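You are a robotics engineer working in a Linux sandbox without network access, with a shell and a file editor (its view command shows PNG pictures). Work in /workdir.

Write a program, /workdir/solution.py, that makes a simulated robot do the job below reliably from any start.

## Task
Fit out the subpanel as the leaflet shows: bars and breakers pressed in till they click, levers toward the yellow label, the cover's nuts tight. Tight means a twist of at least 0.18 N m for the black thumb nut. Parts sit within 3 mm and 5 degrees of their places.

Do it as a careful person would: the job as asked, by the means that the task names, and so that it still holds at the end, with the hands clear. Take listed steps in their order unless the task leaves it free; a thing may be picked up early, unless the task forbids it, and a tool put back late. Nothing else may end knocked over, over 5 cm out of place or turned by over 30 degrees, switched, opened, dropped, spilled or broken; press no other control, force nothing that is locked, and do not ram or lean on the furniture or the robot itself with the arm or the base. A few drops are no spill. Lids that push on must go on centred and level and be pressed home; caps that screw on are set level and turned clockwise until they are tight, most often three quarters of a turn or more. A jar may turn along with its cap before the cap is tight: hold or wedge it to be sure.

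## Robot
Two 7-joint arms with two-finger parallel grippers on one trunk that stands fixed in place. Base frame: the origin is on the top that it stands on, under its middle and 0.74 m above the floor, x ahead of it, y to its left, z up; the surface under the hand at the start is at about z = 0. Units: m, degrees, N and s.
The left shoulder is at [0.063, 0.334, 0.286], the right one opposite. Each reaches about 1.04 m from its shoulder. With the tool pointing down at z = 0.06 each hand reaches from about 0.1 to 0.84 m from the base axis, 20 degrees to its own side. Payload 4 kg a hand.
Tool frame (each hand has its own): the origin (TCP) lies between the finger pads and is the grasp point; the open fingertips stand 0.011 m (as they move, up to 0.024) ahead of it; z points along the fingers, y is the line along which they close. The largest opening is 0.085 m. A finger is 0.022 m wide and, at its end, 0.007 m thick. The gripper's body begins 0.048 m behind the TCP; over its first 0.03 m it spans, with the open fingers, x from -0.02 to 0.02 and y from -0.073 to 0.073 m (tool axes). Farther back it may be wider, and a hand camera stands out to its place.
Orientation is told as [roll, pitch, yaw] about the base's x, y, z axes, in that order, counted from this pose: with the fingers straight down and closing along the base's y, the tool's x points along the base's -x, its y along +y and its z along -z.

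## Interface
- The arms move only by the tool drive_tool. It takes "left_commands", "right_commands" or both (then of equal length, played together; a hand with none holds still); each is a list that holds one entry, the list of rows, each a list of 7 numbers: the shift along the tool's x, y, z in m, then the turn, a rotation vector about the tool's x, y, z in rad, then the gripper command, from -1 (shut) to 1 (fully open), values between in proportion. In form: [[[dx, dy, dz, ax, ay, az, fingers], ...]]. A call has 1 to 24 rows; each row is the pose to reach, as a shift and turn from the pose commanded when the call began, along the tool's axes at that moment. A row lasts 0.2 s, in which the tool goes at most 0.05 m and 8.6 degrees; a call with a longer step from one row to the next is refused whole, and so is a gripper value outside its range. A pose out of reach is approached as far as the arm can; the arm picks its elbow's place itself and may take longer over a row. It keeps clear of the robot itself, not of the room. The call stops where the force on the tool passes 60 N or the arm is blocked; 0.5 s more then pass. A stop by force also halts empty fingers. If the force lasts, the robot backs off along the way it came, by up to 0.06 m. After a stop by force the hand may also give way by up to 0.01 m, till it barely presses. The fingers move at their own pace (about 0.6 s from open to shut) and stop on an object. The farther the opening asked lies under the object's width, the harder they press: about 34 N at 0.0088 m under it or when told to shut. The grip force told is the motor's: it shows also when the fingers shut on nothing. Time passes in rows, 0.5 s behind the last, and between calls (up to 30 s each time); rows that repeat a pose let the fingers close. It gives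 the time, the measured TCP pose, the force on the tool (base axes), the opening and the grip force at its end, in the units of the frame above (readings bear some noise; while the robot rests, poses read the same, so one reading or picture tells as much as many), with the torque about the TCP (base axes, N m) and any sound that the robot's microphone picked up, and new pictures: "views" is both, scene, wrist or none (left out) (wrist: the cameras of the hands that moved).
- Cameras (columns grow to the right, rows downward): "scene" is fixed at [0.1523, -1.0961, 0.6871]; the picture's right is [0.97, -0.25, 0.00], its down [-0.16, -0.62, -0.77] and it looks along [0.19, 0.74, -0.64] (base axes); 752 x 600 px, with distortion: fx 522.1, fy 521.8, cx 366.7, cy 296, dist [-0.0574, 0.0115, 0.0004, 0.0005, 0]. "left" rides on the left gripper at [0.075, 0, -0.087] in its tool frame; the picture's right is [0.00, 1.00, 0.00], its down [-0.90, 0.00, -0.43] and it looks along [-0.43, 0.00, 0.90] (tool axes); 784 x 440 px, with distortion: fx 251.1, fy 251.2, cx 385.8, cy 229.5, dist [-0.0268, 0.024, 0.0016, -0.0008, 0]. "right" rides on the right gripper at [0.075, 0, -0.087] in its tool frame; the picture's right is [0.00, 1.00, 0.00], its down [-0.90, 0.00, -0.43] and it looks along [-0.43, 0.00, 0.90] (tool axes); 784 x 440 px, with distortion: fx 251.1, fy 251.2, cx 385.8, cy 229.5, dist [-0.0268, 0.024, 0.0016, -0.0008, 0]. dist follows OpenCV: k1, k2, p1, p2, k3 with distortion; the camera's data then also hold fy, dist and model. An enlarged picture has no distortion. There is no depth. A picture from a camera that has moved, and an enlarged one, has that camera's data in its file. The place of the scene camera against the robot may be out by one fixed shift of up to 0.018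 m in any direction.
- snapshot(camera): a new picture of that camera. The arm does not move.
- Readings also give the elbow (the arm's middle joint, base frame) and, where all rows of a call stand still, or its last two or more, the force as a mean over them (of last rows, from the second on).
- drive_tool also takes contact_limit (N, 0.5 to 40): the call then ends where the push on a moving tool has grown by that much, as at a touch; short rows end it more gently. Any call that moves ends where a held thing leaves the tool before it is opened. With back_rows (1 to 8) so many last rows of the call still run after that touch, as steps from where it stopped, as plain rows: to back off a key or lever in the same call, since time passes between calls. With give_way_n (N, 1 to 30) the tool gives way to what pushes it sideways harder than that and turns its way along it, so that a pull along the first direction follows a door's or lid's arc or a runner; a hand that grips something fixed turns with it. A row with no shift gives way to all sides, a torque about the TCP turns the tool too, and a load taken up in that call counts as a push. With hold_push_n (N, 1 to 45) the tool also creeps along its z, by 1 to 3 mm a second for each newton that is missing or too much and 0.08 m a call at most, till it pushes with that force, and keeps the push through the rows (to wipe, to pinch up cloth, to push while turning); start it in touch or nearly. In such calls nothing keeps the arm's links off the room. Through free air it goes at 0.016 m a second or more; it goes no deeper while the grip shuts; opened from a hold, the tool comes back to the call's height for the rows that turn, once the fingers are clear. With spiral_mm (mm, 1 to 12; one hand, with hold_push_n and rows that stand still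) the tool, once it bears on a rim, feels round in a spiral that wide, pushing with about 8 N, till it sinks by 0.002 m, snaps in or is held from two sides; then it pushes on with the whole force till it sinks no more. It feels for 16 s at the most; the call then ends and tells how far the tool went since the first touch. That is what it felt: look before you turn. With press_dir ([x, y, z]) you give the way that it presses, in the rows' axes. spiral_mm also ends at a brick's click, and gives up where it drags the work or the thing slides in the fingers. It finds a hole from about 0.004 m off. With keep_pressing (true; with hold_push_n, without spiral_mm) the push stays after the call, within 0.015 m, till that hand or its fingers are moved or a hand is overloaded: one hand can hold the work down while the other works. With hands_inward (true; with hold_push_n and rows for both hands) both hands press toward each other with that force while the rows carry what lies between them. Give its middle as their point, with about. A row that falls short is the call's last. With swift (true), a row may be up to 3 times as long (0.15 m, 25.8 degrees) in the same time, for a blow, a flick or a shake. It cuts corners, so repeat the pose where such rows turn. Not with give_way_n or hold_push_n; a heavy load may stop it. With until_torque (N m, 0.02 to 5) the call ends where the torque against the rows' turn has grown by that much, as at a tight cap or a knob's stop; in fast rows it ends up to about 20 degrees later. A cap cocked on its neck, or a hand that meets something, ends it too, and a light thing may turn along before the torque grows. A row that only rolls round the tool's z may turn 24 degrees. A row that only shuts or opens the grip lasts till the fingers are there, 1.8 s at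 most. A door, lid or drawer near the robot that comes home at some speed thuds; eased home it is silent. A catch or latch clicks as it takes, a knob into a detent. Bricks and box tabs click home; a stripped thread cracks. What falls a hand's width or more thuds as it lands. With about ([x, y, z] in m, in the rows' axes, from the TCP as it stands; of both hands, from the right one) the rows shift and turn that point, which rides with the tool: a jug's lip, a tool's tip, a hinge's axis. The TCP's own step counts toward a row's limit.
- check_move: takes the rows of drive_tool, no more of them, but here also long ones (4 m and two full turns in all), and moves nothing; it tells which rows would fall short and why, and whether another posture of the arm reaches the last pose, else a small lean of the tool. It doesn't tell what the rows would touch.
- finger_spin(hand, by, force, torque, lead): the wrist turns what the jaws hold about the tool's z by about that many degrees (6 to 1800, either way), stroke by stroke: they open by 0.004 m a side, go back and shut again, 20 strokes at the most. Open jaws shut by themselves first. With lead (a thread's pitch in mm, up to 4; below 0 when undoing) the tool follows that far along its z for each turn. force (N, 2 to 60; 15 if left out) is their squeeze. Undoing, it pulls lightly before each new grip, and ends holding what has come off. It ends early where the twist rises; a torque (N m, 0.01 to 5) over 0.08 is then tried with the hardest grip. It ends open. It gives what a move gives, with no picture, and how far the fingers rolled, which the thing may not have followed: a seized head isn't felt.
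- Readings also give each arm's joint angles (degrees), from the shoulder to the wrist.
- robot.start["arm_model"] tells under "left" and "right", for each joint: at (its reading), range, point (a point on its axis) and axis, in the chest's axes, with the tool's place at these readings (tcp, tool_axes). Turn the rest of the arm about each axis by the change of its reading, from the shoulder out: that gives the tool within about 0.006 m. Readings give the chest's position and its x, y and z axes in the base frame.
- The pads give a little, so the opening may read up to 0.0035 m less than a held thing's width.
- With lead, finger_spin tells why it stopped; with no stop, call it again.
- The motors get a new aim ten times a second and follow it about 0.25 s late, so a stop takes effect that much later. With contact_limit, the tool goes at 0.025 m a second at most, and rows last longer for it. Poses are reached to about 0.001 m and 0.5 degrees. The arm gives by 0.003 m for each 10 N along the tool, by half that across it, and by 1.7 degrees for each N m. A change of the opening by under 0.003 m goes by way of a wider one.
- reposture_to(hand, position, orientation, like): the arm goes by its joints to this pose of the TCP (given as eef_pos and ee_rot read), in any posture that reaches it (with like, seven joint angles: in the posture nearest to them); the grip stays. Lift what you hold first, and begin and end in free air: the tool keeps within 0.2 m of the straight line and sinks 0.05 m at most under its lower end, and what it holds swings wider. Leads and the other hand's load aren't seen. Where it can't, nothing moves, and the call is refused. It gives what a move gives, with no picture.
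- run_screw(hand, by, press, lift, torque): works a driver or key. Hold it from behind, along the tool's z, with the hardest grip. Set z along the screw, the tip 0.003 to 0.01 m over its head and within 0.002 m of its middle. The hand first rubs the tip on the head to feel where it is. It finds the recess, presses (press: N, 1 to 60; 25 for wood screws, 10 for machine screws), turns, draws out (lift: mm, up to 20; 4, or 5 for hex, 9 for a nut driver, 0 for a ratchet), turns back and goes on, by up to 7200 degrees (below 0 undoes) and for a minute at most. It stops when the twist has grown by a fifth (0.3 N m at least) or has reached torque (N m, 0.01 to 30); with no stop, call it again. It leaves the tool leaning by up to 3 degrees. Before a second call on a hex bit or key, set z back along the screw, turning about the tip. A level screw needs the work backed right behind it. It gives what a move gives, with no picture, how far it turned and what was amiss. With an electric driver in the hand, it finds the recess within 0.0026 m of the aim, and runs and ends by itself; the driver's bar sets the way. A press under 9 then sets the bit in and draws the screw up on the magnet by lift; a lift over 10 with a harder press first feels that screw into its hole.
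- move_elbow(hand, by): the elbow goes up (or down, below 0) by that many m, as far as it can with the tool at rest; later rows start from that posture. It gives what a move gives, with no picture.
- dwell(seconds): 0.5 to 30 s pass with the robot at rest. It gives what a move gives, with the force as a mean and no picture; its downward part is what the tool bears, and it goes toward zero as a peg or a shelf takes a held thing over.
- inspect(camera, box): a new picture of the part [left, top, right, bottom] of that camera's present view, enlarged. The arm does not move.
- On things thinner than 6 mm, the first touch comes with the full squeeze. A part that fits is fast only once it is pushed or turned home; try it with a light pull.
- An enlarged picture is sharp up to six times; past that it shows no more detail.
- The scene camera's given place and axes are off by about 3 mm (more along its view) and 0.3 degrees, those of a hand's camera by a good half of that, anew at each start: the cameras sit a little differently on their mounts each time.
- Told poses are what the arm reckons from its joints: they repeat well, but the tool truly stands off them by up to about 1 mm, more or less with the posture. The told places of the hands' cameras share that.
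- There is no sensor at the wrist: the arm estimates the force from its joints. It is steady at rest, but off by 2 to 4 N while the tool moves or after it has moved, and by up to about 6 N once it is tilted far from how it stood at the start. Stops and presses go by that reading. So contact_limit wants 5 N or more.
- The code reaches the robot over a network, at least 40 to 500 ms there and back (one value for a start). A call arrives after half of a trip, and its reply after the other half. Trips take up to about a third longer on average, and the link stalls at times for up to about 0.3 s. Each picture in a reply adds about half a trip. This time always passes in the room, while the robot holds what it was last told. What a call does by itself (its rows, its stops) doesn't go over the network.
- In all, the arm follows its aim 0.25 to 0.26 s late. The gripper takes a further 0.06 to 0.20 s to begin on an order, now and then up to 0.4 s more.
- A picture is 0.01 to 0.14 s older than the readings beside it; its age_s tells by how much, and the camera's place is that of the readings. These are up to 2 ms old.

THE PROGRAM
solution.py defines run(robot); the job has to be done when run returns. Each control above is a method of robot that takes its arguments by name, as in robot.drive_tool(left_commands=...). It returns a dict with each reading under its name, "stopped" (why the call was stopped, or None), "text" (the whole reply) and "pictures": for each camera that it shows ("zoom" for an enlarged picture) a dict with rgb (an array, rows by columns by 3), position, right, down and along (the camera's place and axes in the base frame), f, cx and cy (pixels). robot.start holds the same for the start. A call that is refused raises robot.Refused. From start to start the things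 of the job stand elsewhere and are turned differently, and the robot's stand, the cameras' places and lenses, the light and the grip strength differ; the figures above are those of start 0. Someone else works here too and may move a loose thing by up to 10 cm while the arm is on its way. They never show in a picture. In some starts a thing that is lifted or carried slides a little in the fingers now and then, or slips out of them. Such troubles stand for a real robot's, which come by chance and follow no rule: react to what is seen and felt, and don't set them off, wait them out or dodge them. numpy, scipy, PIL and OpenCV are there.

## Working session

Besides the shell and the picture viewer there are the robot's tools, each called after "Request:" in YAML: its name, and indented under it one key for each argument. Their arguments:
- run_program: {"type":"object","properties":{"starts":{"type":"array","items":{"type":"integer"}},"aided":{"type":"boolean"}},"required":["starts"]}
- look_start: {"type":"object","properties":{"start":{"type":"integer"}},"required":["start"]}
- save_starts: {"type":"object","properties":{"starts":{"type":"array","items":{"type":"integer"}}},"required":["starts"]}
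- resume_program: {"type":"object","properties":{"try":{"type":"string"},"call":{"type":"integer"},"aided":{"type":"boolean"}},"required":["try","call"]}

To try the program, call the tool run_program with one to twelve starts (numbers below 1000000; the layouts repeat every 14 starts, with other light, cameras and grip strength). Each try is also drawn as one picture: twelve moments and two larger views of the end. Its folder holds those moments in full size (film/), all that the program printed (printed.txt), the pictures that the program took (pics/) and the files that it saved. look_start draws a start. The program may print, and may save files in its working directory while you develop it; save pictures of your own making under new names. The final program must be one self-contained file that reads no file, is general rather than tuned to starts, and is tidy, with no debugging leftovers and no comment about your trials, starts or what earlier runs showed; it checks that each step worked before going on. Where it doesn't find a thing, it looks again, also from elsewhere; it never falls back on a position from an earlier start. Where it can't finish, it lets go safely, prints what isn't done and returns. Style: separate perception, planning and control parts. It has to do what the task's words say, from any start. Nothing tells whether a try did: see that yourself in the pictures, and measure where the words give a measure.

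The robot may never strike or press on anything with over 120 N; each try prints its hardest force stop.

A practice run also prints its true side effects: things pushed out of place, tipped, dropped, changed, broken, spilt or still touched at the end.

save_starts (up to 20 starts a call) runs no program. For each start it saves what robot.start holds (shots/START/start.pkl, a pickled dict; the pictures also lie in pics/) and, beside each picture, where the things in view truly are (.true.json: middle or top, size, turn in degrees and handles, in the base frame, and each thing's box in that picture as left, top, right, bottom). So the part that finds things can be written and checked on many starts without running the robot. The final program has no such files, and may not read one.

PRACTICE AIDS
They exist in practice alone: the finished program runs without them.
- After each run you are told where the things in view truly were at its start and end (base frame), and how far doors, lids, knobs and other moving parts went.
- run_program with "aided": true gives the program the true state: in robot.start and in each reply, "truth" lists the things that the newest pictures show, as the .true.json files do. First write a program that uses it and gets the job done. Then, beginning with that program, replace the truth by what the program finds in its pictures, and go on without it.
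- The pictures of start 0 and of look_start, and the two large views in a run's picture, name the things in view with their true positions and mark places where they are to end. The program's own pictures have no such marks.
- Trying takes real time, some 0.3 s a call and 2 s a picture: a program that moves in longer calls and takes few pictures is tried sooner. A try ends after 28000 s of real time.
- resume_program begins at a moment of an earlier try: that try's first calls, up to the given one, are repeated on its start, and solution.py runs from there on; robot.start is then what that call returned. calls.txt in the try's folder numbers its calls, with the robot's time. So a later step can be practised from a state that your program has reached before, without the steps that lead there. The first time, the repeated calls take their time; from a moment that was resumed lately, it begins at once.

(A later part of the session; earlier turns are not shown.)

View /tmp/a.png

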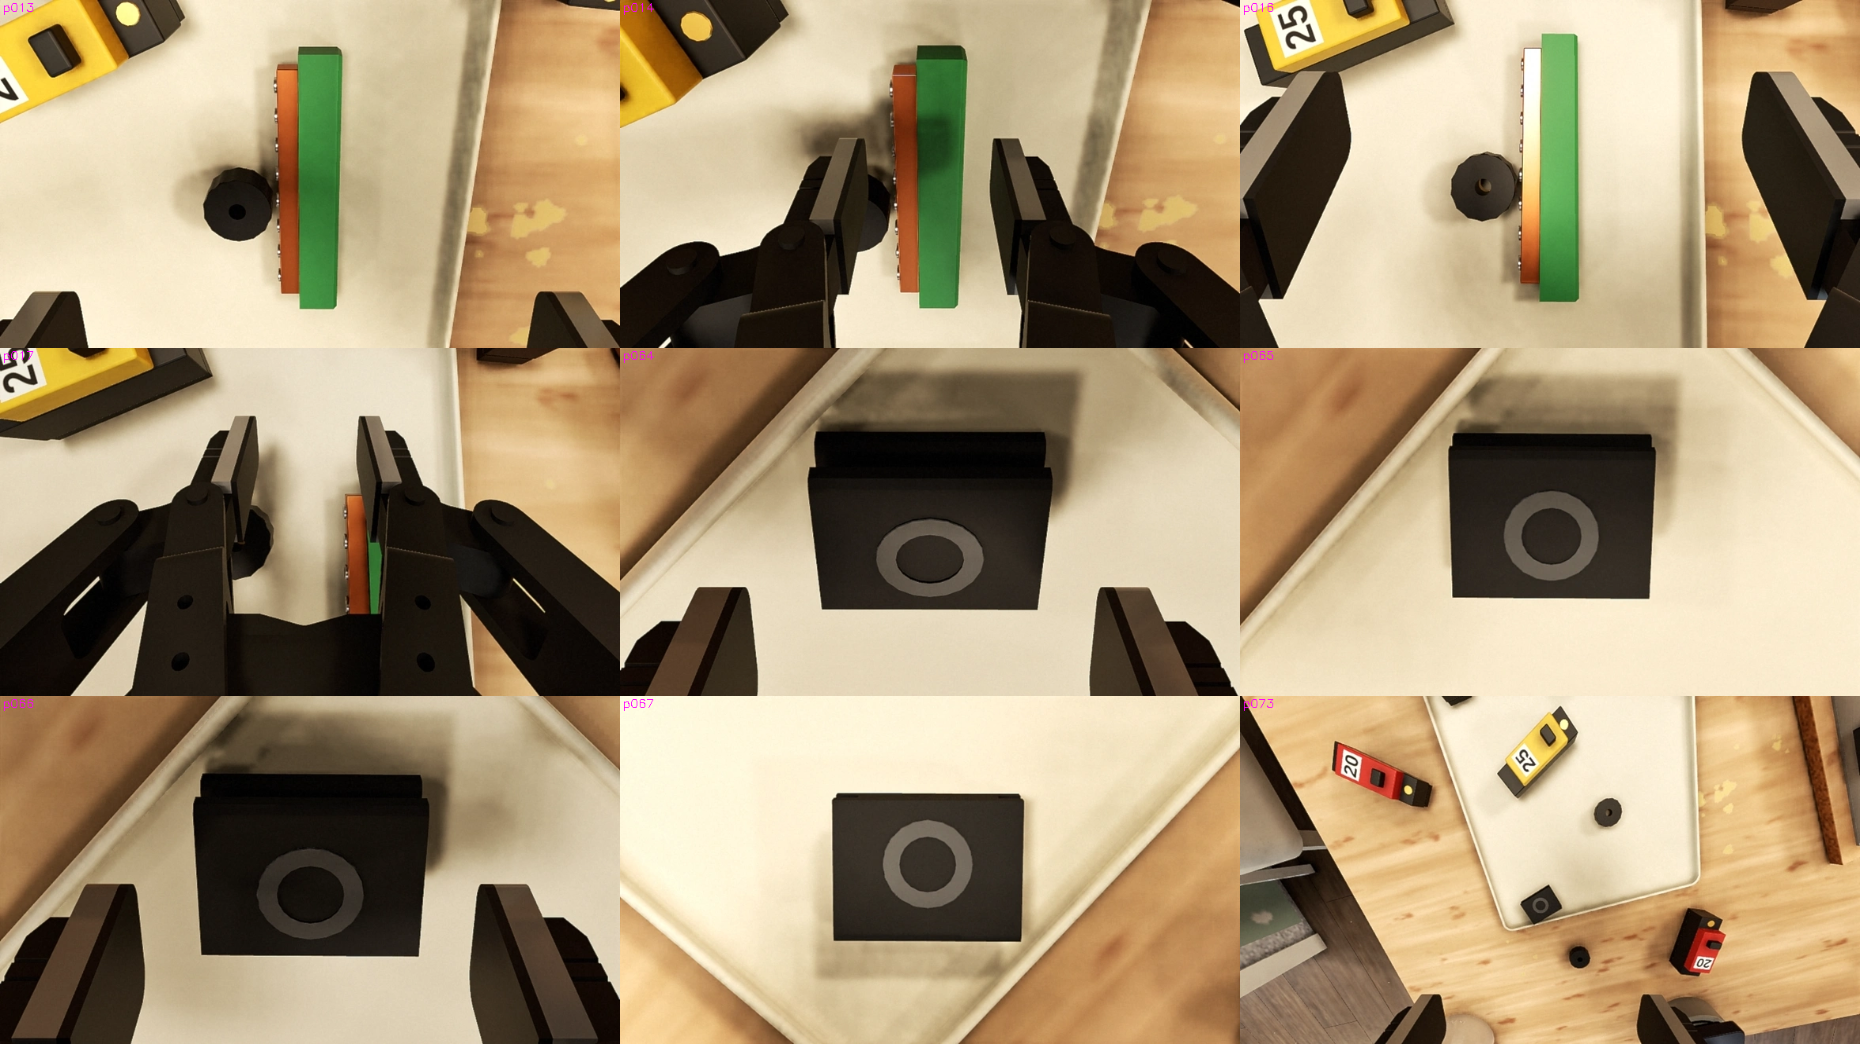

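```bash
cd /workdir; wc -l src/*.py; grep -n "failed_grasps" src/*.py dev/*.py
```

```text
   100 src/00_head.py
   119 src/10_shape.py
   110 src/15_models.py
   115 src/17_kinds.py
   236 src/20_fit.py
   288 src/30_find.py
   117 src/32_fallen.py
    91 src/35_track.py
    73 src/40_kin.py
   404 src/45_plan.py
   152 src/60_arm.py
   475 src/70_job.py
  2280 total
src/45_plan.py:111:        self.table, self.arms, self.failed_grasps = table, arms, []
src/45_plan.py:264:        cost += 25 * sum(distance(tool, t) < 0.006 and angle_between(tool, t) < 20 for t in self.failed_grasps)
src/70_job.py:211:        self.planner.failed_grasps.append(grasp)
src/70_job.py:228:        self.planner.failed_grasps.pop()
src/70_job.py:441:        self.planner.failed_grasps.clear()
```

```bash
cd /workdir; cat src/45_plan.py
```

```text
# ======================================================================================================================
# Planning: room, routes and grips
# ======================================================================================================================

TRAVEL_HEIGHT = 0.13
# How much wider than a part the fingers open to take it (the first that there is room for), and to let it go.
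SLACKS, RELEASE = (12 * MM, 8 * MM, 5 * MM), 8 * MM
LEEWAY = 6 * MM
# How far a loose part may stand from where it was seen in the survey.
LOOSE_DOUBT = 3 * MM
FITTING_LEANS = (0, 7.5, 15, 22.5)
# The mast's pole between the arms, as balls.
POLE = (np.linspace((0, 0, 0.1), (-0.12, 0, 0.8), 30), np.full(30, 0.024))

# A part's pose in the tool's frame, its width between the pads, the tool's lean, and whether it can be fitted so.
Hold = collections.namedtuple('Hold', 'pose width cost lean fits')
# The posture from which a hand can come straight down to a pose with its fingers so far open, and a cost for tightness.
Access = collections.namedtuple('Access', 'joints opening cost')
# One trip of a part: to a `seat` in the housing's frame, or else to a `place` on the table.
Transfer = collections.namedtuple('Transfer', 'cost arm part hold seat place')
Pick = collections.namedtuple('Pick', 'cost arm hold joints')
WayIn = collections.namedtuple('WayIn', 'arm hold seat access')
# Strokes that turn a nut clockwise by `arc` degrees from the yaw `first`; `joints` is the posture above their start.
Strokes = collections.namedtuple('Strokes', 'cost arm hold first arc joints')
View = collections.namedtuple('View', 'arm joints yaw offset')


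def cheapest(options):
    return min(options, key=lambda option: option.cost, default=None)


def travel(postures):
    """About how many seconds the arm needs to pass through the postures."""
    return sum(0.8 + math.degrees(np.abs(b - a).max()) / 20 for a, b in itertools.pairwise(postures))


def yaw_gap(a, b):
    return abs((a - b + 180) % 360 - 180)


def hold_for(grip, lean, less=0.0):
    """The hold with the tool leaning about the line along which the fingers close, and drawn back by `less`."""
    tool = frame(grip.centre) @ grip.facing @ turn('y', lean) @ frame(axes=TOOL_DOWN)
    return Hold(inverse(tool @ shift(z=grip.bite - less - fingertip(grip.width))), grip.width,
                abs(lean) / 5 + less / MM, abs(lean), False)


@functools.cache
def holds_of(kind):
    """All the ways to hold a part, the plainest first."""
    holds = []
    for (number, grip), lean in itertools.product(enumerate(kind.grips + kind.spare_grips), np.arange(-135, 136, 7.5)):
        spare = number >= len(kind.grips)
        fits = not spare and abs(lean) in FITTING_LEANS
        corner = 9 * MM * min(abs(math.sin(math.radians(lean))), abs(math.cos(math.radians(lean))))
        for less in np.arange(0, min(grip.bite + corner, 10 * MM) + 0.01 * MM, 2.5 * MM):
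            hold = hold_for(grip, lean, less)
            points = hand_points(inverse(hold.pose), grip.width + 4 * MM)
            near = np.linalg.norm(points - kind.shape.middle, axis=1) < kind.shape.radius + 0.02
            if kind.shape.gap(points[near]).min() > 0.9 * MM:
                holds += [hold._replace(pose=turn('z', flip) @ hold.pose, cost=hold.cost + spare, fits=fits)
                          for flip in (0, 180)]
                fits = False
    return sorted(holds, key=lambda hold: hold.cost)


def from_above(pose, hold, askew=False):
    """Whether the hand comes from above, with its fingers about side by side, to hold a part that is so posed."""
    up = hold.pose[:3, :3] @ pose[2, :3]
    return up[2] < -0.56 and abs(up[1]) < (0.72 if askew else 0.2)


def short_of(grasp):
    """The pose from which the hand comes down to a grasp, without a sideways move between the fingers."""
    return shift(*0.03 * unit(UP - grasp[2, 1] * grasp[:3, 1])) @ grasp


def ball_gap(points, centres, radii):
    """Each point's distance from the nearest ball."""
    return (cdist(points, centres) - radii).min(1)


@functools.cache
def gripper_points(opening_mm):
    """Points along the gripper's edges, and the corners of its fingertips."""
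    sides = [side * (opening_mm / 2 + thickness) * MM for side in (-1, 1) for thickness in (0, 7)]
    return np.vstack([gripper_shape(opening_mm).points,
                      *itertools.product((-11 * MM, 11 * MM), sides, [fingertip(opening_mm * MM)])])


def hand_points(tool, opening, load=None):
    """Points on the gripper, and on the load (a shape and its pose in the tool's frame)."""
    points = gripper_points(round(opening / MM))
    return carry(tool, points if load is None else np.vstack([points, carry(load[1], load[0].points)]))


def raised(tool, opening, load=None):
    """The pose straight above at which the hand and its load pass over everything."""
    return shift(z=max(0.0, TRAVEL_HEIGHT - hand_points(tool, opening, load)[:, 2].min())) @ tool


class Planner:
    """Finds postures, routes and grips that keep clear of the things and of the robot itself.

    A margin is the room that is left beyond what is wanted; it is below zero where things come too close.
    """

    def __init__(self, table, arms):
        self.table, self.arms, self.failed_grasps = table, arms, []
        self.parking = {arm: arm.chain.solve(pointing_down(0.17, arm.outward * 0.67, 0.30, -60 * arm.outward))
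                        for arm in arms}

    def other(self, arm):
        return self.arms[1 - self.arms.index(arm)]

    def gaps(self, points, without=(), floor=0.0):
        """Each point's distance from the floor's level and the things, as far as it is under 6 cm."""
        gaps = np.minimum(points[:, 2] - floor, 0.06)
        for thing in self.table.things(without):
            local = carry(inverse(thing.pose), points)
            near = (np.abs(local - thing.shape.middle) < thing.shape.size / 2 + 0.06).all(1)
            if near.any():
                gaps[near] = np.minimum(gaps[near], thing.shape.gap(local[near]) - (LOOSE_DOUBT if thing.kind else 0))
        return gaps

    def arm_margin(self, arm, joints, points, other_joints, without=()):
        """The margin of the links and the given points of the hand to the robot, and of the links to the things."""
        centres, radii, link = arm.chain.links(joints)
        other = self.other(arm).chain
        hand = carry(other.forward(other_joints)[0], [(0, 0, -0.02), (0, 0, -0.09), (0.06, 0, -0.12)])
        balls = [np.concatenate(v) for v in zip(other.links(other_joints), (hand, np.full(3, 0.075)), POLE)]
        moving = link > 0
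        return min(ball_gap(points[::3], *balls).min() - 0.015,
                   ball_gap(points[::3], centres[link < 2], radii[link < 2]).min() - 0.012,
                   (ball_gap(centres[moving], *balls) - radii[moving]).min() - 0.015,
                   (self.gaps(centres[moving], without) - radii[moving]).min() + 0.01)

    def travel_margin(self, arm, joints, opening, load=None, other_joints=None):
        """The margin of a posture that the arm passes through on its travels."""
        points = hand_points(arm.chain.forward(joints)[0], opening, load)
        other_joints = self.other(arm).joints if other_joints is None else other_joints
        return min(points[:, 2].min() - (TRAVEL_HEIGHT - 0.015), self.gaps(points[::3]).min() - 0.015,
                   self.arm_margin(arm, joints, points, other_joints))

    def route(self, arm, goal, load=None):
        """Postures that lead from the present one to the goal, each within a short swing of the one before."""
        def drawn_in(swing, roll, height):
            joints = arm.chain.solve(pointing_down(*arm.chain.foot + (0.33, 0), height, 0) @ turn('z', 180))
            return np.r_[arm.chain.swing(swing), joints[1:6], roll[6]]

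        def margin(joints):
            return self.travel_margin(arm, joints, arm.width, load)

        def keeps(postures, least):
            return all(margin(a + share * (b - a)) > least for a, b in itertools.pairwise(postures)
                       for share in np.linspace(0, 1, 2 + int(np.abs(b - a).max() / 0.08))[1:])

        start, ways = arm.joints, [[]]
        for height in (0.25, 0.36):
            first, last = drawn_in(start, start, height), drawn_in(goal, goal, height)
            ways += [[(first + last) / 2], [first], [last], [first, last],
                     [first, drawn_in(start, goal, height), last], [first, drawn_in(goal, start, height), last]]
        backed = [self.backed_off(arm, joints) for joints in (start, goal)]
        ways += [[*before, *way, *after] for way in ways
                 for before, after in (([backed[0]], []), ([], [backed[1]]), ([backed[0]], [backed[1]]))]
        ways.sort(key=lambda way: travel([start, *way, goal]))
        at_ends = min(0, margin(start), margin(goal))
        for least, way in itertools.product((at_ends - 2 * MM, at_ends - 8 * MM), ways):
            if keeps([start, *way, goal], least):
                return [p for a, b in itertools.pairwise([start, *way, goal])
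                        for p in np.linspace(a, b, 2 + int(abs(arm.chain.swing(b) - arm.chain.swing(a)) / 1.2))[1:]]
        raise Trouble(f'the {arm.side} arm has no free way')

    @staticmethod
    def backed_off(arm, joints):
        """A posture near this one with the hand higher and farther from the robot."""
        tool = arm.chain.forward(joints)[0]
        inward = unit(np.r_[arm.chain.foot - tool[:2, 3], 0]) * (np.linalg.norm(arm.chain.foot - tool[:2, 3]) > 0.5)
        posture = arm.chain.solve(frame((0.08, 0, 0.04) + 0.08 * inward) @ tool, joints)
        return joints if posture is None else posture

    def start_cost(self, arm, joints):
        """About how long it takes to clear the other arm away, calibrate this one and bring it into a posture."""
        other = self.other(arm)
        clearing = 0 if self.is_parked(other) else travel([other.joints, self.parking[other]]) + 5
        return clearing + 15 * (not arm.calibrated) + travel([arm.joints, joints])

    def is_parked(self, arm):
        return distance(arm.pose, arm.chain.forward(self.parking[arm])[0]) < 0.02

    def views(self, arms, point, offsets, height):
        """Postures from which a hand's camera looks down on a point that lies one of the offsets ahead of it."""
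        for arm, yaw, offset in itertools.product(arms, range(0, 360, 15), offsets):
            tool = standing(*point[:2], height, yaw) @ pointing_down(CAMERA_ON_TOOL[0, 3] - offset, 0, 0, 0)
            joints, parked = arm.chain.solve(tool), self.parking[self.other(arm)]
            if joints is not None and self.travel_margin(arm, joints, FULL_OPENING, None, parked) > 0.01:
                yield View(arm, joints, yaw, offset)

    def search_view(self, point, earlier):
        """A view of the point, from another side than the earlier ones."""
        def cost(view):
            novelty = min([90, *(yaw_gap(view.yaw, v.yaw) for v in earlier)])
            return self.start_cost(view.arm, view.joints) + 100 * view.offset - novelty / 3
        return min(self.views(self.arms, point, (0.07, 0.17), 0.26), key=cost, default=None)

    def second_view(self, arm, point):
        """A view of the point with this hand, from another side than its present one."""
        yaw = yaw_of(arm.pose @ frame(axes=TOOL_DOWN))
        views = (view for view in self.views([arm], point, (0.07,), 0.2) if yaw_gap(view.yaw, yaw) > 50)
        return min(views, key=lambda view: travel([arm.joints, view.joints]), default=None)

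    def housing_views(self, arm):
        """Three views of the housing from far apart, if possible facing its long walls."""
        housing = self.table.housing.pose

        def merit(views):
            apart = min(yaw_gap(a.yaw, b.yaw) for a, b in itertools.combinations(views, 2))
            walls = sum(any(v.offset > 0.15 and yaw_gap(v.yaw, yaw_of(housing) + side) < 25 for v in views)
                        for side in (90, -90))
            return min(apart, 80) + 40 * walls - travel([arm.joints, *(v.joints for v in views)])

        views = sorted(self.views([arm], housing[:3, 3], (0.1, 0.2), 0.24), key=lambda v: v.joints[6])
        triples = [*itertools.combinations(views, 3), *itertools.combinations(views[::-1], 3)]
        if not triples:
            raise Trouble(f'the {arm.side} hand cannot look at the housing')
        return max(triples, key=merit)

    def access(self, arm, pose, hold, part, slacks=(RELEASE,), leeway=0.0):
        """How the arm gets down to the part in this hold, were the part at this pose; None if it cannot.

        With a leeway, a plan that was made before is kept although the margins have shrunk a little. A part that
        lies askew may lean on another, on which the fingers must not close.
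        """
        tool, load, without = pose @ inverse(hold.pose), (part.shape, hold.pose), [part]
        if (joints := arm.chain.solve(tool, leeway=leeway)) is None:
            return None
        floor = min(carry(pose, part.shape.points)[:, 2].min(), 4 * MM)

        def clearance(slack):
            points = hand_points(tool, min(hold.width + slack, FULL_OPENING))
            return min(self.gaps(points, without, floor).min(), slack / 2)

        slack = max(slacks, key=clearance)
        opening, gap = min(hold.width + slack, FULL_OPENING), clearance(slack)
        if part.askew and pose is part.pose:
            gap = min(gap, self.gaps(hand_points(tool, hold.width), without, floor).min())
        if gap < 1.2 * MM - leeway / 8:
            return None
        top, margin, at_limit, wrist_bend = raised(tool, opening, load), np.inf, np.inf, np.inf
        for share in (0, 0.5, 1):
            tool_there = blend(tool, top, share)
            if (joints := arm.chain.solve(tool_there, joints, leeway)) is None:
                return None
            points = hand_points(tool_there, opening, load)
            margin = min(margin, self.arm_margin(arm, joints, points, self.parking[self.other(arm)], without))
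            at_limit = min(at_limit, np.degrees(np.minimum(joints - arm.chain.low, arm.chain.high - joints)).min())
            wrist_bend = min(wrist_bend, abs(math.degrees(joints[5])))
            if margin < -leeway:
                return None
        cost = 2 * max(0, slacks[0] / 2 - gap) / MM + 0.5 * max(0, 14 - hand_points(tool, opening)[:, 2].min() / MM)
        cost += 0.5 * max(0, 10 - at_limit) + 0.6 * max(0, 35 - wrist_bend) + max(0, 12 - margin / MM)
        cost += 25 * sum(distance(tool, t) < 0.006 and angle_between(tool, t) < 20 for t in self.failed_grasps)
        return Access(joints, opening, cost)

    def ways_in(self, part, seat):
        """The ways to bring a part into the seat. The tool leans only as far as it must to have room."""
        ways, known = [], {}
        for lean in FITTING_LEANS:
            holds = [hold for hold in holds_of(part.kind) if hold.fits and hold.lean == lean]
            for arm, hold, degrees in itertools.product(self.arms, holds, part.kind.turns):
                turned = seat @ turn('z', degrees)
                key = arm, (np.round(turned @ inverse(hold.pose), 3) + 0.0).tobytes()
                if key not in known:
                    known[key] = self.access(arm, self.table.housing.pose @ turned, hold, part)
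                if known[key]:
                    ways.append(WayIn(arm, hold, turned, known[key]))
            if any(way.access.cost < 7 for way in ways):
                break
        return ways

    def fitting(self, part, pose, ways):
        """The best trip straight into the seat by one of these ways, for a part at this pose; or None."""
        transfers = []
        for _, group in itertools.groupby(ways if tilt_of(pose) < 15 else (), lambda way: (way.arm, id(way.hold))):
            group = list(group)
            if pick := self.access(group[0].arm, pose, group[0].hold, part, SLACKS):
                for arm, hold, seat, put in group:
                    time = self.start_cost(arm, pick.joints) + travel([pick.joints, put.joints])
                    transfers.append(Transfer(time + pick.cost + 2 * put.cost + hold.cost, arm, part, hold, seat, None))
        return cheapest(transfers)

    def strokes(self, seat):
        """The best strokes for running a nut down at this seat, or None. The tool leans only for want of room."""
        nut, options = Thing(NUT.shape, self.table.housing.pose @ seat, NUT), []
        for size in FITTING_LEANS:
            for arm, lean in itertools.product(self.arms, {size, -size}):
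                hold = hold_for(NUT.grips[0], lean)
                free = [self.access(arm, nut.pose @ turn('z', -15 * i), hold, nut, SLACKS[:1]) for i in range(24)] * 2
                for first, count in itertools.product(range(24), range(4, 14)):
                    arc = free[first:first + count]
                    if all(arc) and np.abs(np.diff([access.joints for access in arc], axis=0)).max() < 1:
                        cost = self.start_cost(arm, arc[0].joints) + 4 * max(access.cost for access in arc)
                        cost += 600 / (count - 1) + 5 * size
                        options.append(Strokes(cost, arm, hold, -15 * first, 15 * (count - 1), arc[0].joints))
            if options and cheapest(options).cost < 100:
                break
        return cheapest(options)

    def free_spots(self, part, seat):
        """Spots on the bare table, the handiest for this part and its seat first."""
        room = self.table.room[self.table.room[:, 2] > part.shape.size[:2].min() / 2 + 0.02]
        room = room[self.gaps(np.c_[room[:, :2], np.full(len(room), 0.07)], [part]) > 0.035]
        from_feet = cdist(room[:, :2], [arm.chain.foot for arm in self.arms]).min(1)
        goal = carry(self.table.housing.pose, seat[:3, 3])
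        to_goal, to_part = cdist(room[:, :2], [goal[:2], part.middle[:2]]).T
        cost = to_goal + 0.5 * to_part + 5 * np.maximum(0, 0.25 - from_feet) - 4 * np.minimum(room[:, 2], 0.07)
        spots = []
        for spot in room[np.argsort(cost), :2]:
            if all(np.linalg.norm(spot - other) > 0.05 for other in spots):
                spots.append(spot)
        return spots[:25]

    def fits_on_table(self, part, pose):
        points = carry(pose, part.shape.points[::5])
        room = self.table.room[cdist(points[:, :2], self.table.room[:, :2]).argmin(1), 2]
        gaps = [shape.gap(carry(inverse(at), points)).min() for shape, at in self.table.bodies([part])]
        return room.min() > 0.014 and min(gaps) > 0.025

    def places(self, part, seat, rest):
        """Poses on the table in which the part can be laid, a list for each spot."""
        for spot in self.free_spots(part, seat):
            poses = [standing(*spot, 0, yaw) @ rest for yaw in range(0, 360, 30)]
            yield [pose for pose in poses if self.fits_on_table(part, pose)]

    def setting_down(self, part, picks, places, onward):
        """The best trip with one of the picks to one of the places. `onward` tells the cost of going on from there."""
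        transfers = []
        for poses in places:
            puts = []
            for pose, pick in itertools.product(poses, picks):
                if put := self.access(pick.arm, pose, pick.hold, part):
                    cost = pick.cost + travel([pick.joints, put.joints]) + put.cost
                    puts.append(Transfer(cost, pick.arm, part, pick.hold, None, pose))
            options = {id(put.place): put for put in sorted(puts, key=lambda put: -put.cost)}
            for put in sorted(options.values(), key=lambda put: put.cost)[:6]:
                if following := onward(put.place):
                    transfers.append(put._replace(cost=put.cost + following.cost))
            if len(transfers) > 5:
                break
        return cheapest(transfers)

    def picks(self, part, pose, rest, count):
        """The best few ways to take up a part at this pose so that it can be laid down in the given rest."""
        picks = []
        for hold in holds_of(part.kind):
            if len(picks) >= count and 2 * hold.cost > sorted(pick.cost for pick in picks)[count - 1]:
                break
            if not (from_above(pose, hold, part.askew) and from_above(rest, hold)):
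                continue
            if hand_points(rest @ inverse(hold.pose), hold.width + RELEASE)[:, 2].min() <= 1.5 * MM:
                continue
            for arm in self.arms:
                if access := self.access(arm, pose, hold, part, SLACKS):
                    cost = 2 * hold.cost + access.cost + 0.5 * self.start_cost(arm, access.joints)
                    picks.append(Pick(cost, arm, hold, access.joints))
        picks.sort(key=lambda pick: pick.cost)
        return picks[:count] + [pick for pick in picks[count:] if pick.arm is not picks[0].arm][:1]

    def relay(self, part, seat, ways):
        """A trip to a better place on the table, for a part that lies by an arm's foot, too far off or tumbled."""
        def onward(rest, place):
            if tilt_of(rest) == 0:
                return self.fitting(part, place, ways)
            return cheapest(pick for better in part.kind.better_rests(rest)
                            for pick in self.picks(part, place, better, 1))

        lying = part.kind.rest_of(part.pose)
        for rest in [*part.kind.better_rests(lying), lying]:
            picks, places = self.picks(part, part.pose, rest, 3), self.places(part, seat, rest)
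            if picks and (transfer := self.setting_down(part, picks, places, functools.partial(onward, rest))):
                return transfer
        return None

    def transfer(self, kind, seat):
        """The next trip that brings a part of this kind to the seat, or nearer to it.

        One that lies askew may be in the way, and goes first.
        """
        parts = sorted((part for part in self.table.parts if part.kind is kind), key=lambda part: tilt_of(part.pose))
        parts = [part for part in parts if part.askew] or parts
        ways = self.ways_in(parts[0], seat) if parts else []
        direct = cheapest(filter(None, (self.fitting(part, part.pose, ways) for part in parts)))
        return direct or next(filter(None, (self.relay(part, seat, ways) for part in parts if ways)), None)

    def laying_aside(self, arm, part, hold, seat):
        """Where an arm can lay down the part that it holds, or None."""
        pick = Pick(0, arm, hold, arm.joints)
        for rest in part.kind.rests:
            places = self.places(part, seat, rest)
            if from_above(rest, hold) and (transfer := self.setting_down(part, [pick], places, lambda _: pick)):
                return transfer.place
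        return None
```

```bash
cd /workdir; sed -n 1,380p src/70_job.py
```

```text
# ======================================================================================================================
# Control: the job
# ======================================================================================================================

class Fitter:
    """Works through the leaflet's steps with one arm at a time, while the other waits out of the way."""

    ATTEMPTS, SEARCHES = 20, 3
    HOVER = 4 * MM
    TIGHTENING_TORQUE = 0.25
    # Where to try next, when a part does not go into its seat: x and y in millimetres, and degrees.
    FEELERS = [standing(x * MM, y * MM, 0, yaw) for x, y, yaw in (
        (0, 0, 0), (0, 0, 0), (0.9, 0, 0), (-0.9, 0, 0), (0, 0.9, 0), (0, -0.9, 0), (0, 0, 0.35), (0, 0, -0.35),
        (1.8, 0, 0), (-1.8, 0, 0), (0, 1.8, 0), (0, -1.8, 0))]

    def __init__(self, robot):
        self.link, self.table = Link(robot), Table()
        self.arms = [Arm(self.link, 'left'), Arm(self.link, 'right')]
        self.planner = Planner(self.table, self.arms)
        self.steps = list(STEPS)
        self.arm, self.held, self.hold, self.taken = self.arms[0], None, None, None
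        self.last_seen, self.searches, self.label_known, self.placed = [], 0, False, None

    # Moving about

    @property
    def load(self):
        return self.held and (self.held.shape, self.hold.pose)

    def go(self, arm, joints):
        if np.abs(joints - arm.joints).max() < 0.02:
            return
        for posture in self.planner.route(arm, joints, self.load):
            arrived = arm.reposture(posture)
            self.check_grip()
            if not arrived:
                raise Trouble(f'the {arm.side} arm was stopped: {arm.stopped}')

    def take_over(self, arm):
        """Clear the other arm away, so that this one can work."""
        other = self.planner.other(arm)
        if not self.planner.is_parked(other):
            self.go(other, self.planner.parking[other])
        self.arm = arm

    def prepare(self, arm):
        self.take_over(arm)
        if not arm.calibrated:
            self.study_housing()

    def rise(self):
        top = raised(self.arm.aim, self.arm.width, self.load)
        if distance(top, self.arm.aim) > 3 * MM:
            self.arm.move(top, step=0.02, rest=1)
        self.check_grip()

    def go_and_open(self, arm, joints):
        self.go(arm, joints)
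        arm.set_fingers(FULL_OPENING)

    # Finding the things

    def missing(self):
        needed = collections.Counter(kind for kind, _ in self.steps)
        return list((needed - collections.Counter(part.kind for part in self.table.parts)).elements())

    def survey(self):
        """Look over the whole table with both hands, until the housing is found."""
        outer_first = sorted(self.arms, key=lambda arm: -abs(arm.pose[1, 3]))
        for x, aside in ((0.33, 0.0), (0.3, -0.08), (0.36, 0.06)):
            def station(arm, y):
                return arm.chain.solve(pointing_down(x, arm.outward * (y + aside), 0.34, -90 * arm.outward))

            for arm in outer_first[::-1]:
                self.go(arm, station(arm, 0.6))
            pictures = []
            for self.arm in outer_first:
                for y in (0.6, 0.35, 0.09):
                    self.go_and_open(self.arm, station(self.arm, y))
                    pictures.append(self.arm.look_around(0.65))
                if self.arm is outer_first[0]:
                    self.go(self.arm, self.planner.parking[self.arm])
            housing = find_housing(pictures)
            if housing.score > 0.45:
                self.table.housing, self.table.span = Thing(HOUSING, housing.pose), find_span(pictures)
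                leaflet = find_leaflet(pictures, [(HOUSING, housing.pose)])
                if leaflet.score > 0.3:
                    self.table.leaflet = Thing(LEAFLET, leaflet.pose)
                self.take_stock(pictures)
                self.table.room = find_room(pictures, self.table)
                return
        raise Trouble('the housing was not found')

    def forget(self, part):
        self.last_seen.insert(0, part.middle)
        self.table.parts.remove(part)

    def take_stock(self, pictures):
        """Drop the parts that are no longer where they were, and find those that are missing."""
        for part in list(self.table.parts):
            others = self.table.bodies([part])
            views = [p for p in pictures if in_plain_view(p, part.middle, others)
                     and unit(p.eye - part.middle)[2] > 0.8]
            if views and part.kind is not COVER and max(seen_again(p, part, others).score for p in views) < 0.35:
                self.forget(part)
        self.table.parts += find_parts(pictures, self.missing(), self.table)

    def look_at(self, place, earlier):
        """Take stock in a picture of a place from another side than the earlier views. Returns the pictures taken."""
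        if not (view := self.planner.search_view(place, earlier[-2:])):
            return []
        earlier.append(view)
        self.take_over(view.arm)
        self.go_and_open(view.arm, view.joints)
        pictures = [view.arm.look_around(0.7)]
        self.take_stock(pictures)
        return pictures

    def search_near(self, kind, seat, place):
        """Look for a part around a place from three sides, unless it shows plainly before that."""
        known, views, pictures, doubtful = list(self.table.parts), [], [], []
        for _ in range(3):
            pictures += self.look_at(place, views)
            doubtful += [part for part in self.table.parts if part.kind is kind and part not in known
                         and part.score < 0.75]
            self.table.parts = [part for part in self.table.parts if part not in doubtful]
            if kind not in self.missing():
                return
        fallen = pictures and find_fallen(pictures, kind, place, self.table.housing.pose @ seat, self.table.bodies())
        self.table.parts += sorted(filter(None, [fallen, *doubtful]),
                                   key=lambda part: part.score + 0.05 * (not part.askew))[-1:]

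    def search(self, kind, seat):
        """Look for a missing part where something was last seen, and then all over the table."""
        start, views = self.last_seen[0] if self.last_seen else self.arm.pose[:3, 3], []
        for place in self.last_seen[:2]:
            if kind in self.missing():
                self.search_near(kind, seat, place)
        grid = [np.array([x, y, 0]) for x in (0.2, 0.42)
                for y in np.linspace(self.table.span[0] + 0.13, self.table.span[1] - 0.13, 6)]
        for place in sorted(grid, key=lambda place: np.linalg.norm(place - start)):
            if kind in self.missing():
                self.look_at(place, views)
        if not self.missing():
            self.last_seen.clear()

    def study_housing(self):
        """From three sides: find the camera's true place on the working hand, and the wall that bears the label."""
        arm, housing = self.arm, self.table.housing
        pictures = []
        for view in self.planner.housing_views(arm):
            self.go_and_open(arm, view.joints)
            pictures.append(arm.look(housing.corners))
        fit = calibrate(pictures, housing, self.table.bodies([housing]))
        if fit.score < 0.6:
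            arm.camera_fix[:] = 0
            self.find_housing_again(pictures)
            raise Trouble('the housing is not where it was')
        housing.pose = fit.pose
        if not self.label_known:
            evidence = label_evidence(pictures, housing.pose)
            if abs(evidence) < 0.2:
                raise Trouble('the yellow label was not seen')
            housing.pose, self.label_known = housing.pose @ turn('z', 0 if evidence > 0 else 180), True
        arm.calibrated = True

    def find_housing_again(self, pictures):
        housing = self.table.housing
        fit = find_housing(pictures, housing.shape)
        if fit.score > 0.5:
            housing.pose = fit.pose @ turn('z', 0 if yaw_gap(yaw_of(fit.pose), yaw_of(housing.pose)) < 90 else 180)

    # Taking a part

    def check_grip(self):
        if self.held and self.arm.width < self.hold.width - 5 * MM:
            self.last_seen.insert(0, (self.arm.pose @ self.hold.pose)[:3, 3])
            self.held = None
            raise Trouble('it slipped out of the fingers')

    def watch(self, part, refit):
        """Bring a loose part's pose up to date in a new picture. Returns that, or None if the part has been moved."""
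        picture, expected = self.arm.look(part.corners, 0.012), part.pose
        found = refit(picture, part, self.table.bodies([part]))
        if found.score < LEAST_SCORE:
            self.forget(part)
            self.rise()
            self.arm.set_fingers(FULL_OPENING)
            self.take_stock([self.arm.look_around(0.85)])
            raise Trouble('it is not where it was')
        part.pose = part.kind.nearest_alike(found.pose, expected)
        return picture if distance(part.pose, expected) < STAYING else None

    def pick(self, part, hold):
        arm = self.arm

        def access(greatest_change):
            found = self.planner.access(arm, part.pose, hold, part, SLACKS, LEEWAY)
            if not found or np.abs(found.joints - arm.joints).max() > greatest_change:
                raise Trouble('it lies otherwise than it seemed')
            return found

        self.go_and_open(arm, access(np.inf).joints)
        picture = self.watch(part, refit_resting) or self.watch(part, refit_resting)
        if not picture:
            raise Trouble('it has been moved')
        grasp, opening = part.pose @ inverse(hold.pose), access(0.6).opening
        arm.opening = opening
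        self.planner.failed_grasps.append(grasp)
        arm.move(raised(short_of(grasp), opening, (part.shape, hold.pose)), step=0.02, rest=1)
        if not arm.move(short_of(grasp), step=5 * MM, rest=1, contact_limit=8):
            raise Trouble('the hand met something on its way down')
        if not self.watch(part, functools.partial(refit_closer, picture)):
            raise Trouble('it has been moved')
        grasp = part.pose @ inverse(hold.pose)
        arm.settle(short_of(grasp))
        if not arm.move(grasp, step=3 * MM, rest=1, contact_limit=7) and arm.pose[2, 3] > grasp[2, 3] + 2.5 * MM:
            raise Trouble('the fingers met something')
        in_hand = inverse(arm.pose) @ part.pose
        arm.set_fingers(0)
        if not -3.5 * MM < arm.width - hold.width < 2 * MM:
            arm.set_fingers(opening)
            self.rise()
            self.forget(part)
            raise Trouble('the fingers did not close on it as they should')
        self.planner.failed_grasps.pop()
        self.table.parts.remove(part)
        self.taken = frame((in_hand[0, 3], hold.pose[1, 3], in_hand[2, 3]), hold.pose[:3, :3])
        self.held, self.hold = part, hold._replace(pose=self.taken)
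        self.rise()

    # Putting it down

    def tool_for(self, pose):
        return pose @ inverse(self.hold.pose)

    def carry_over(self, pose):
        access = self.planner.access(self.arm, pose, self.hold, self.held, leeway=LEEWAY)
        if not access:
            raise Trouble('the hand cannot get down with it there')
        self.go(self.arm, access.joints)
        self.arm.follow([self.arm.aim])

    def let_go(self):
        part, part.pose = self.held, self.arm.pose @ self.hold.pose
        self.held = None
        self.arm.set_fingers(self.hold.width + RELEASE)
        return part

    def set_down(self, place):
        self.carry_over(place)
        held = self.arm.pose @ self.hold.pose
        picture = self.arm.look(carry(held, self.held.shape.corners), 0.015)
        fit = refit_held(picture, self.held.shape, self.taken, self.hold.pose, self.table.bodies())
        if fit.score > 0.45 and self.planner.access(self.arm, place, self.hold._replace(pose=fit.pose), self.held,
                                                    leeway=LEEWAY):
            self.hold = self.hold._replace(pose=fit.pose)
        self.arm.move(raised(self.tool_for(place), self.hold.width, self.load), step=0.02)
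        if self.arm.move(shift(z=0.008) @ self.tool_for(place), step=5 * MM, contact_limit=7):
            self.arm.lower(0.016, 6)
        self.check_grip()
        if (self.arm.pose @ self.hold.pose)[2, 3] > place[2, 3] + 8 * MM:
            self.table.room[np.linalg.norm(self.table.room[:, :2] - place[:2, 3], axis=1) < 0.08, 2] = 0
            raise Trouble('something is in the way where it should be laid down')
        part = self.let_go()
        part.pose, part.askew = place, False
        self.table.parts.append(part)
        self.rise()

    def sight(self, seat):
        """See in one picture how the part sits in the fingers and where the housing stands."""
        housing, part = self.table.housing, self.held
        self.check_grip()
        point = carry(housing.pose, seat[:3, 3])
        around = point + 0.06 * np.array([(1, 0, 0), (-1, 0, 0), (0, 1, 0), (0, -1, 0)])
        picture = self.arm.look([*carry(self.arm.pose @ self.hold.pose, part.shape.corners), *around], 0.004)
        held = refit_held(picture, part.shape, self.taken, self.hold.pose, self.table.bodies())
        if held.score < 0.4:
            raise Trouble('it does not sit in the fingers as it should')
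        self.hold = self.hold._replace(pose=held.pose)
        fit = refit_housing(picture, housing, [*self.table.bodies([housing]), (part.shape, picture.tool @ held.pose)],
                            point)
        if fit.score < 0.45:
            self.arm.calibrated = False
            raise Trouble('the housing is not where it was')
        housing.pose = fit.pose

    def press(self, seat):
        """Push the part down into its seat. Returns whether it is home."""
        kind = self.held.kind
        self.link.clicked = False
        for force in (8, 16, 24):
            def height():
                return (inverse(self.table.housing.pose @ seat) @ self.arm.pose @ self.hold.pose)[2, 3] - kind.thread

            self.arm.lower(max(height(), 0) + 0.004 + force * 0.4 * MM, force)
            self.check_grip()
            if self.link.clicked if kind.clicks else height() < 3.5 * MM and force > 8:
                return True
            if height() > 3.5 * MM and force > 8:
                break
        return False

    def install(self, seat):
        arm, housing, kind = self.arm, self.table.housing, self.held.kind

        def over_seat(offset):
            return self.tool_for(housing.pose @ shift(z=kind.lead_in + self.HOVER) @ offset)

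        self.carry_over(housing.pose @ seat)
        self.sight(seat)
        if not self.planner.access(arm, housing.pose @ seat, self.hold, self.held, leeway=LEEWAY):
            raise Trouble('it has slid too far in the fingers')
        beside = over_seat(shift(x=kind.aside) @ seat)
        arm.settle(raised(beside, self.hold.width, self.load))
        arm.move(beside, step=5 * MM, rest=1, contact_limit=8)
        for number, feeler in enumerate(self.FEELERS):
            if number < 2:
                self.sight(seat)
            arm.settle(over_seat(seat @ feeler))
            if self.press(seat):
                self.let_go()
                return
            arm.move(over_seat(seat @ feeler), step=0.01, rest=1)
        raise Trouble('it does not go into its seat')

    def look_at_seat(self, kind, seat):
        housing = self.table.housing
        corners = carry(housing.pose @ seat, kind.shape.corners)
        picture = self.arm.look(corners, 0.03)
        fit = refit_housing(picture, housing, [*self.table.bodies([housing]), (kind.shape, housing.pose @ seat)],
                            corners.mean(0))
        housing.pose = fit.pose if fit.score > 0.45 else housing.pose
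        return refit_seated(picture, kind, housing.pose @ seat, self.table.bodies())

    def seen_in_seat(self, kind, seat):
        """From above, with the hand clear: the pose, in its seat's frame, of the part that has been placed there."""
        self.rise()
        point = carry(self.table.housing.pose, seat[:3, 3])
        fit = self.look_at_seat(kind, seat)
        if fit.score < 0.3 and (view := self.planner.second_view(self.arm, point)):
            self.go(self.arm, view.joints)
            fit = self.look_at_seat(kind, seat)
        if fit.score < 0.3:
            self.last_seen.insert(0, point)
            self.placed = None
            raise Trouble('it has not stayed in its seat')
        return inverse(self.table.housing.pose @ seat) @ fit.pose

    def run_down(self, seat, strokes, offset):
        """Turn a nut that stands so far from its seat, stroke by stroke, until it holds against the hardest grip."""
        arm, hold, height = self.arm, strokes.hold, max(0.0, offset[2])
        angles = strokes.first - np.linspace(0, strokes.arc, 1 + math.ceil(strokes.arc / (8 if hold.lean else 23)))

        def arc():
            return [self.table.housing.pose @ seat @ standing(*offset[:2], height, yaw) @ inverse(hold.pose)
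                    for yaw in angles]

        arm.opening = hold.width + SLACKS[0]
        arm.settle(raised(arc()[0], arm.opening))
        if not arm.move(arc()[0], step=5 * MM, rest=1, contact_limit=8):
            raise Trouble('the hand met something on its way down')
        sliding = 0
        for _ in range(math.ceil((height / THREAD_PITCH + 4) * 360 / strokes.arc)):
            stages = min(len(angles) - 1, 4) if height < 1.5 * MM else 1
            sliding = sliding + 1 if arm.stroke(arc()[1:], hold.width - 9 * MM, stages) else 0
            height = max(0.0, height - strokes.arc / 360 * THREAD_PITCH)
            arm.opening = hold.width + RELEASE
            arm.follow([arm.aim, *arc()[::-1]])
            if sliding > 1:
                return
        raise Trouble('it does not tighten on its stud')

    def tighten(self, seat):
        """Run down the nut that stands on its stud, try its twist if the hand is upright, and see that it is down."""
        self.rise()
        strokes = self.planner.strokes(seat)
        if not strokes:
```

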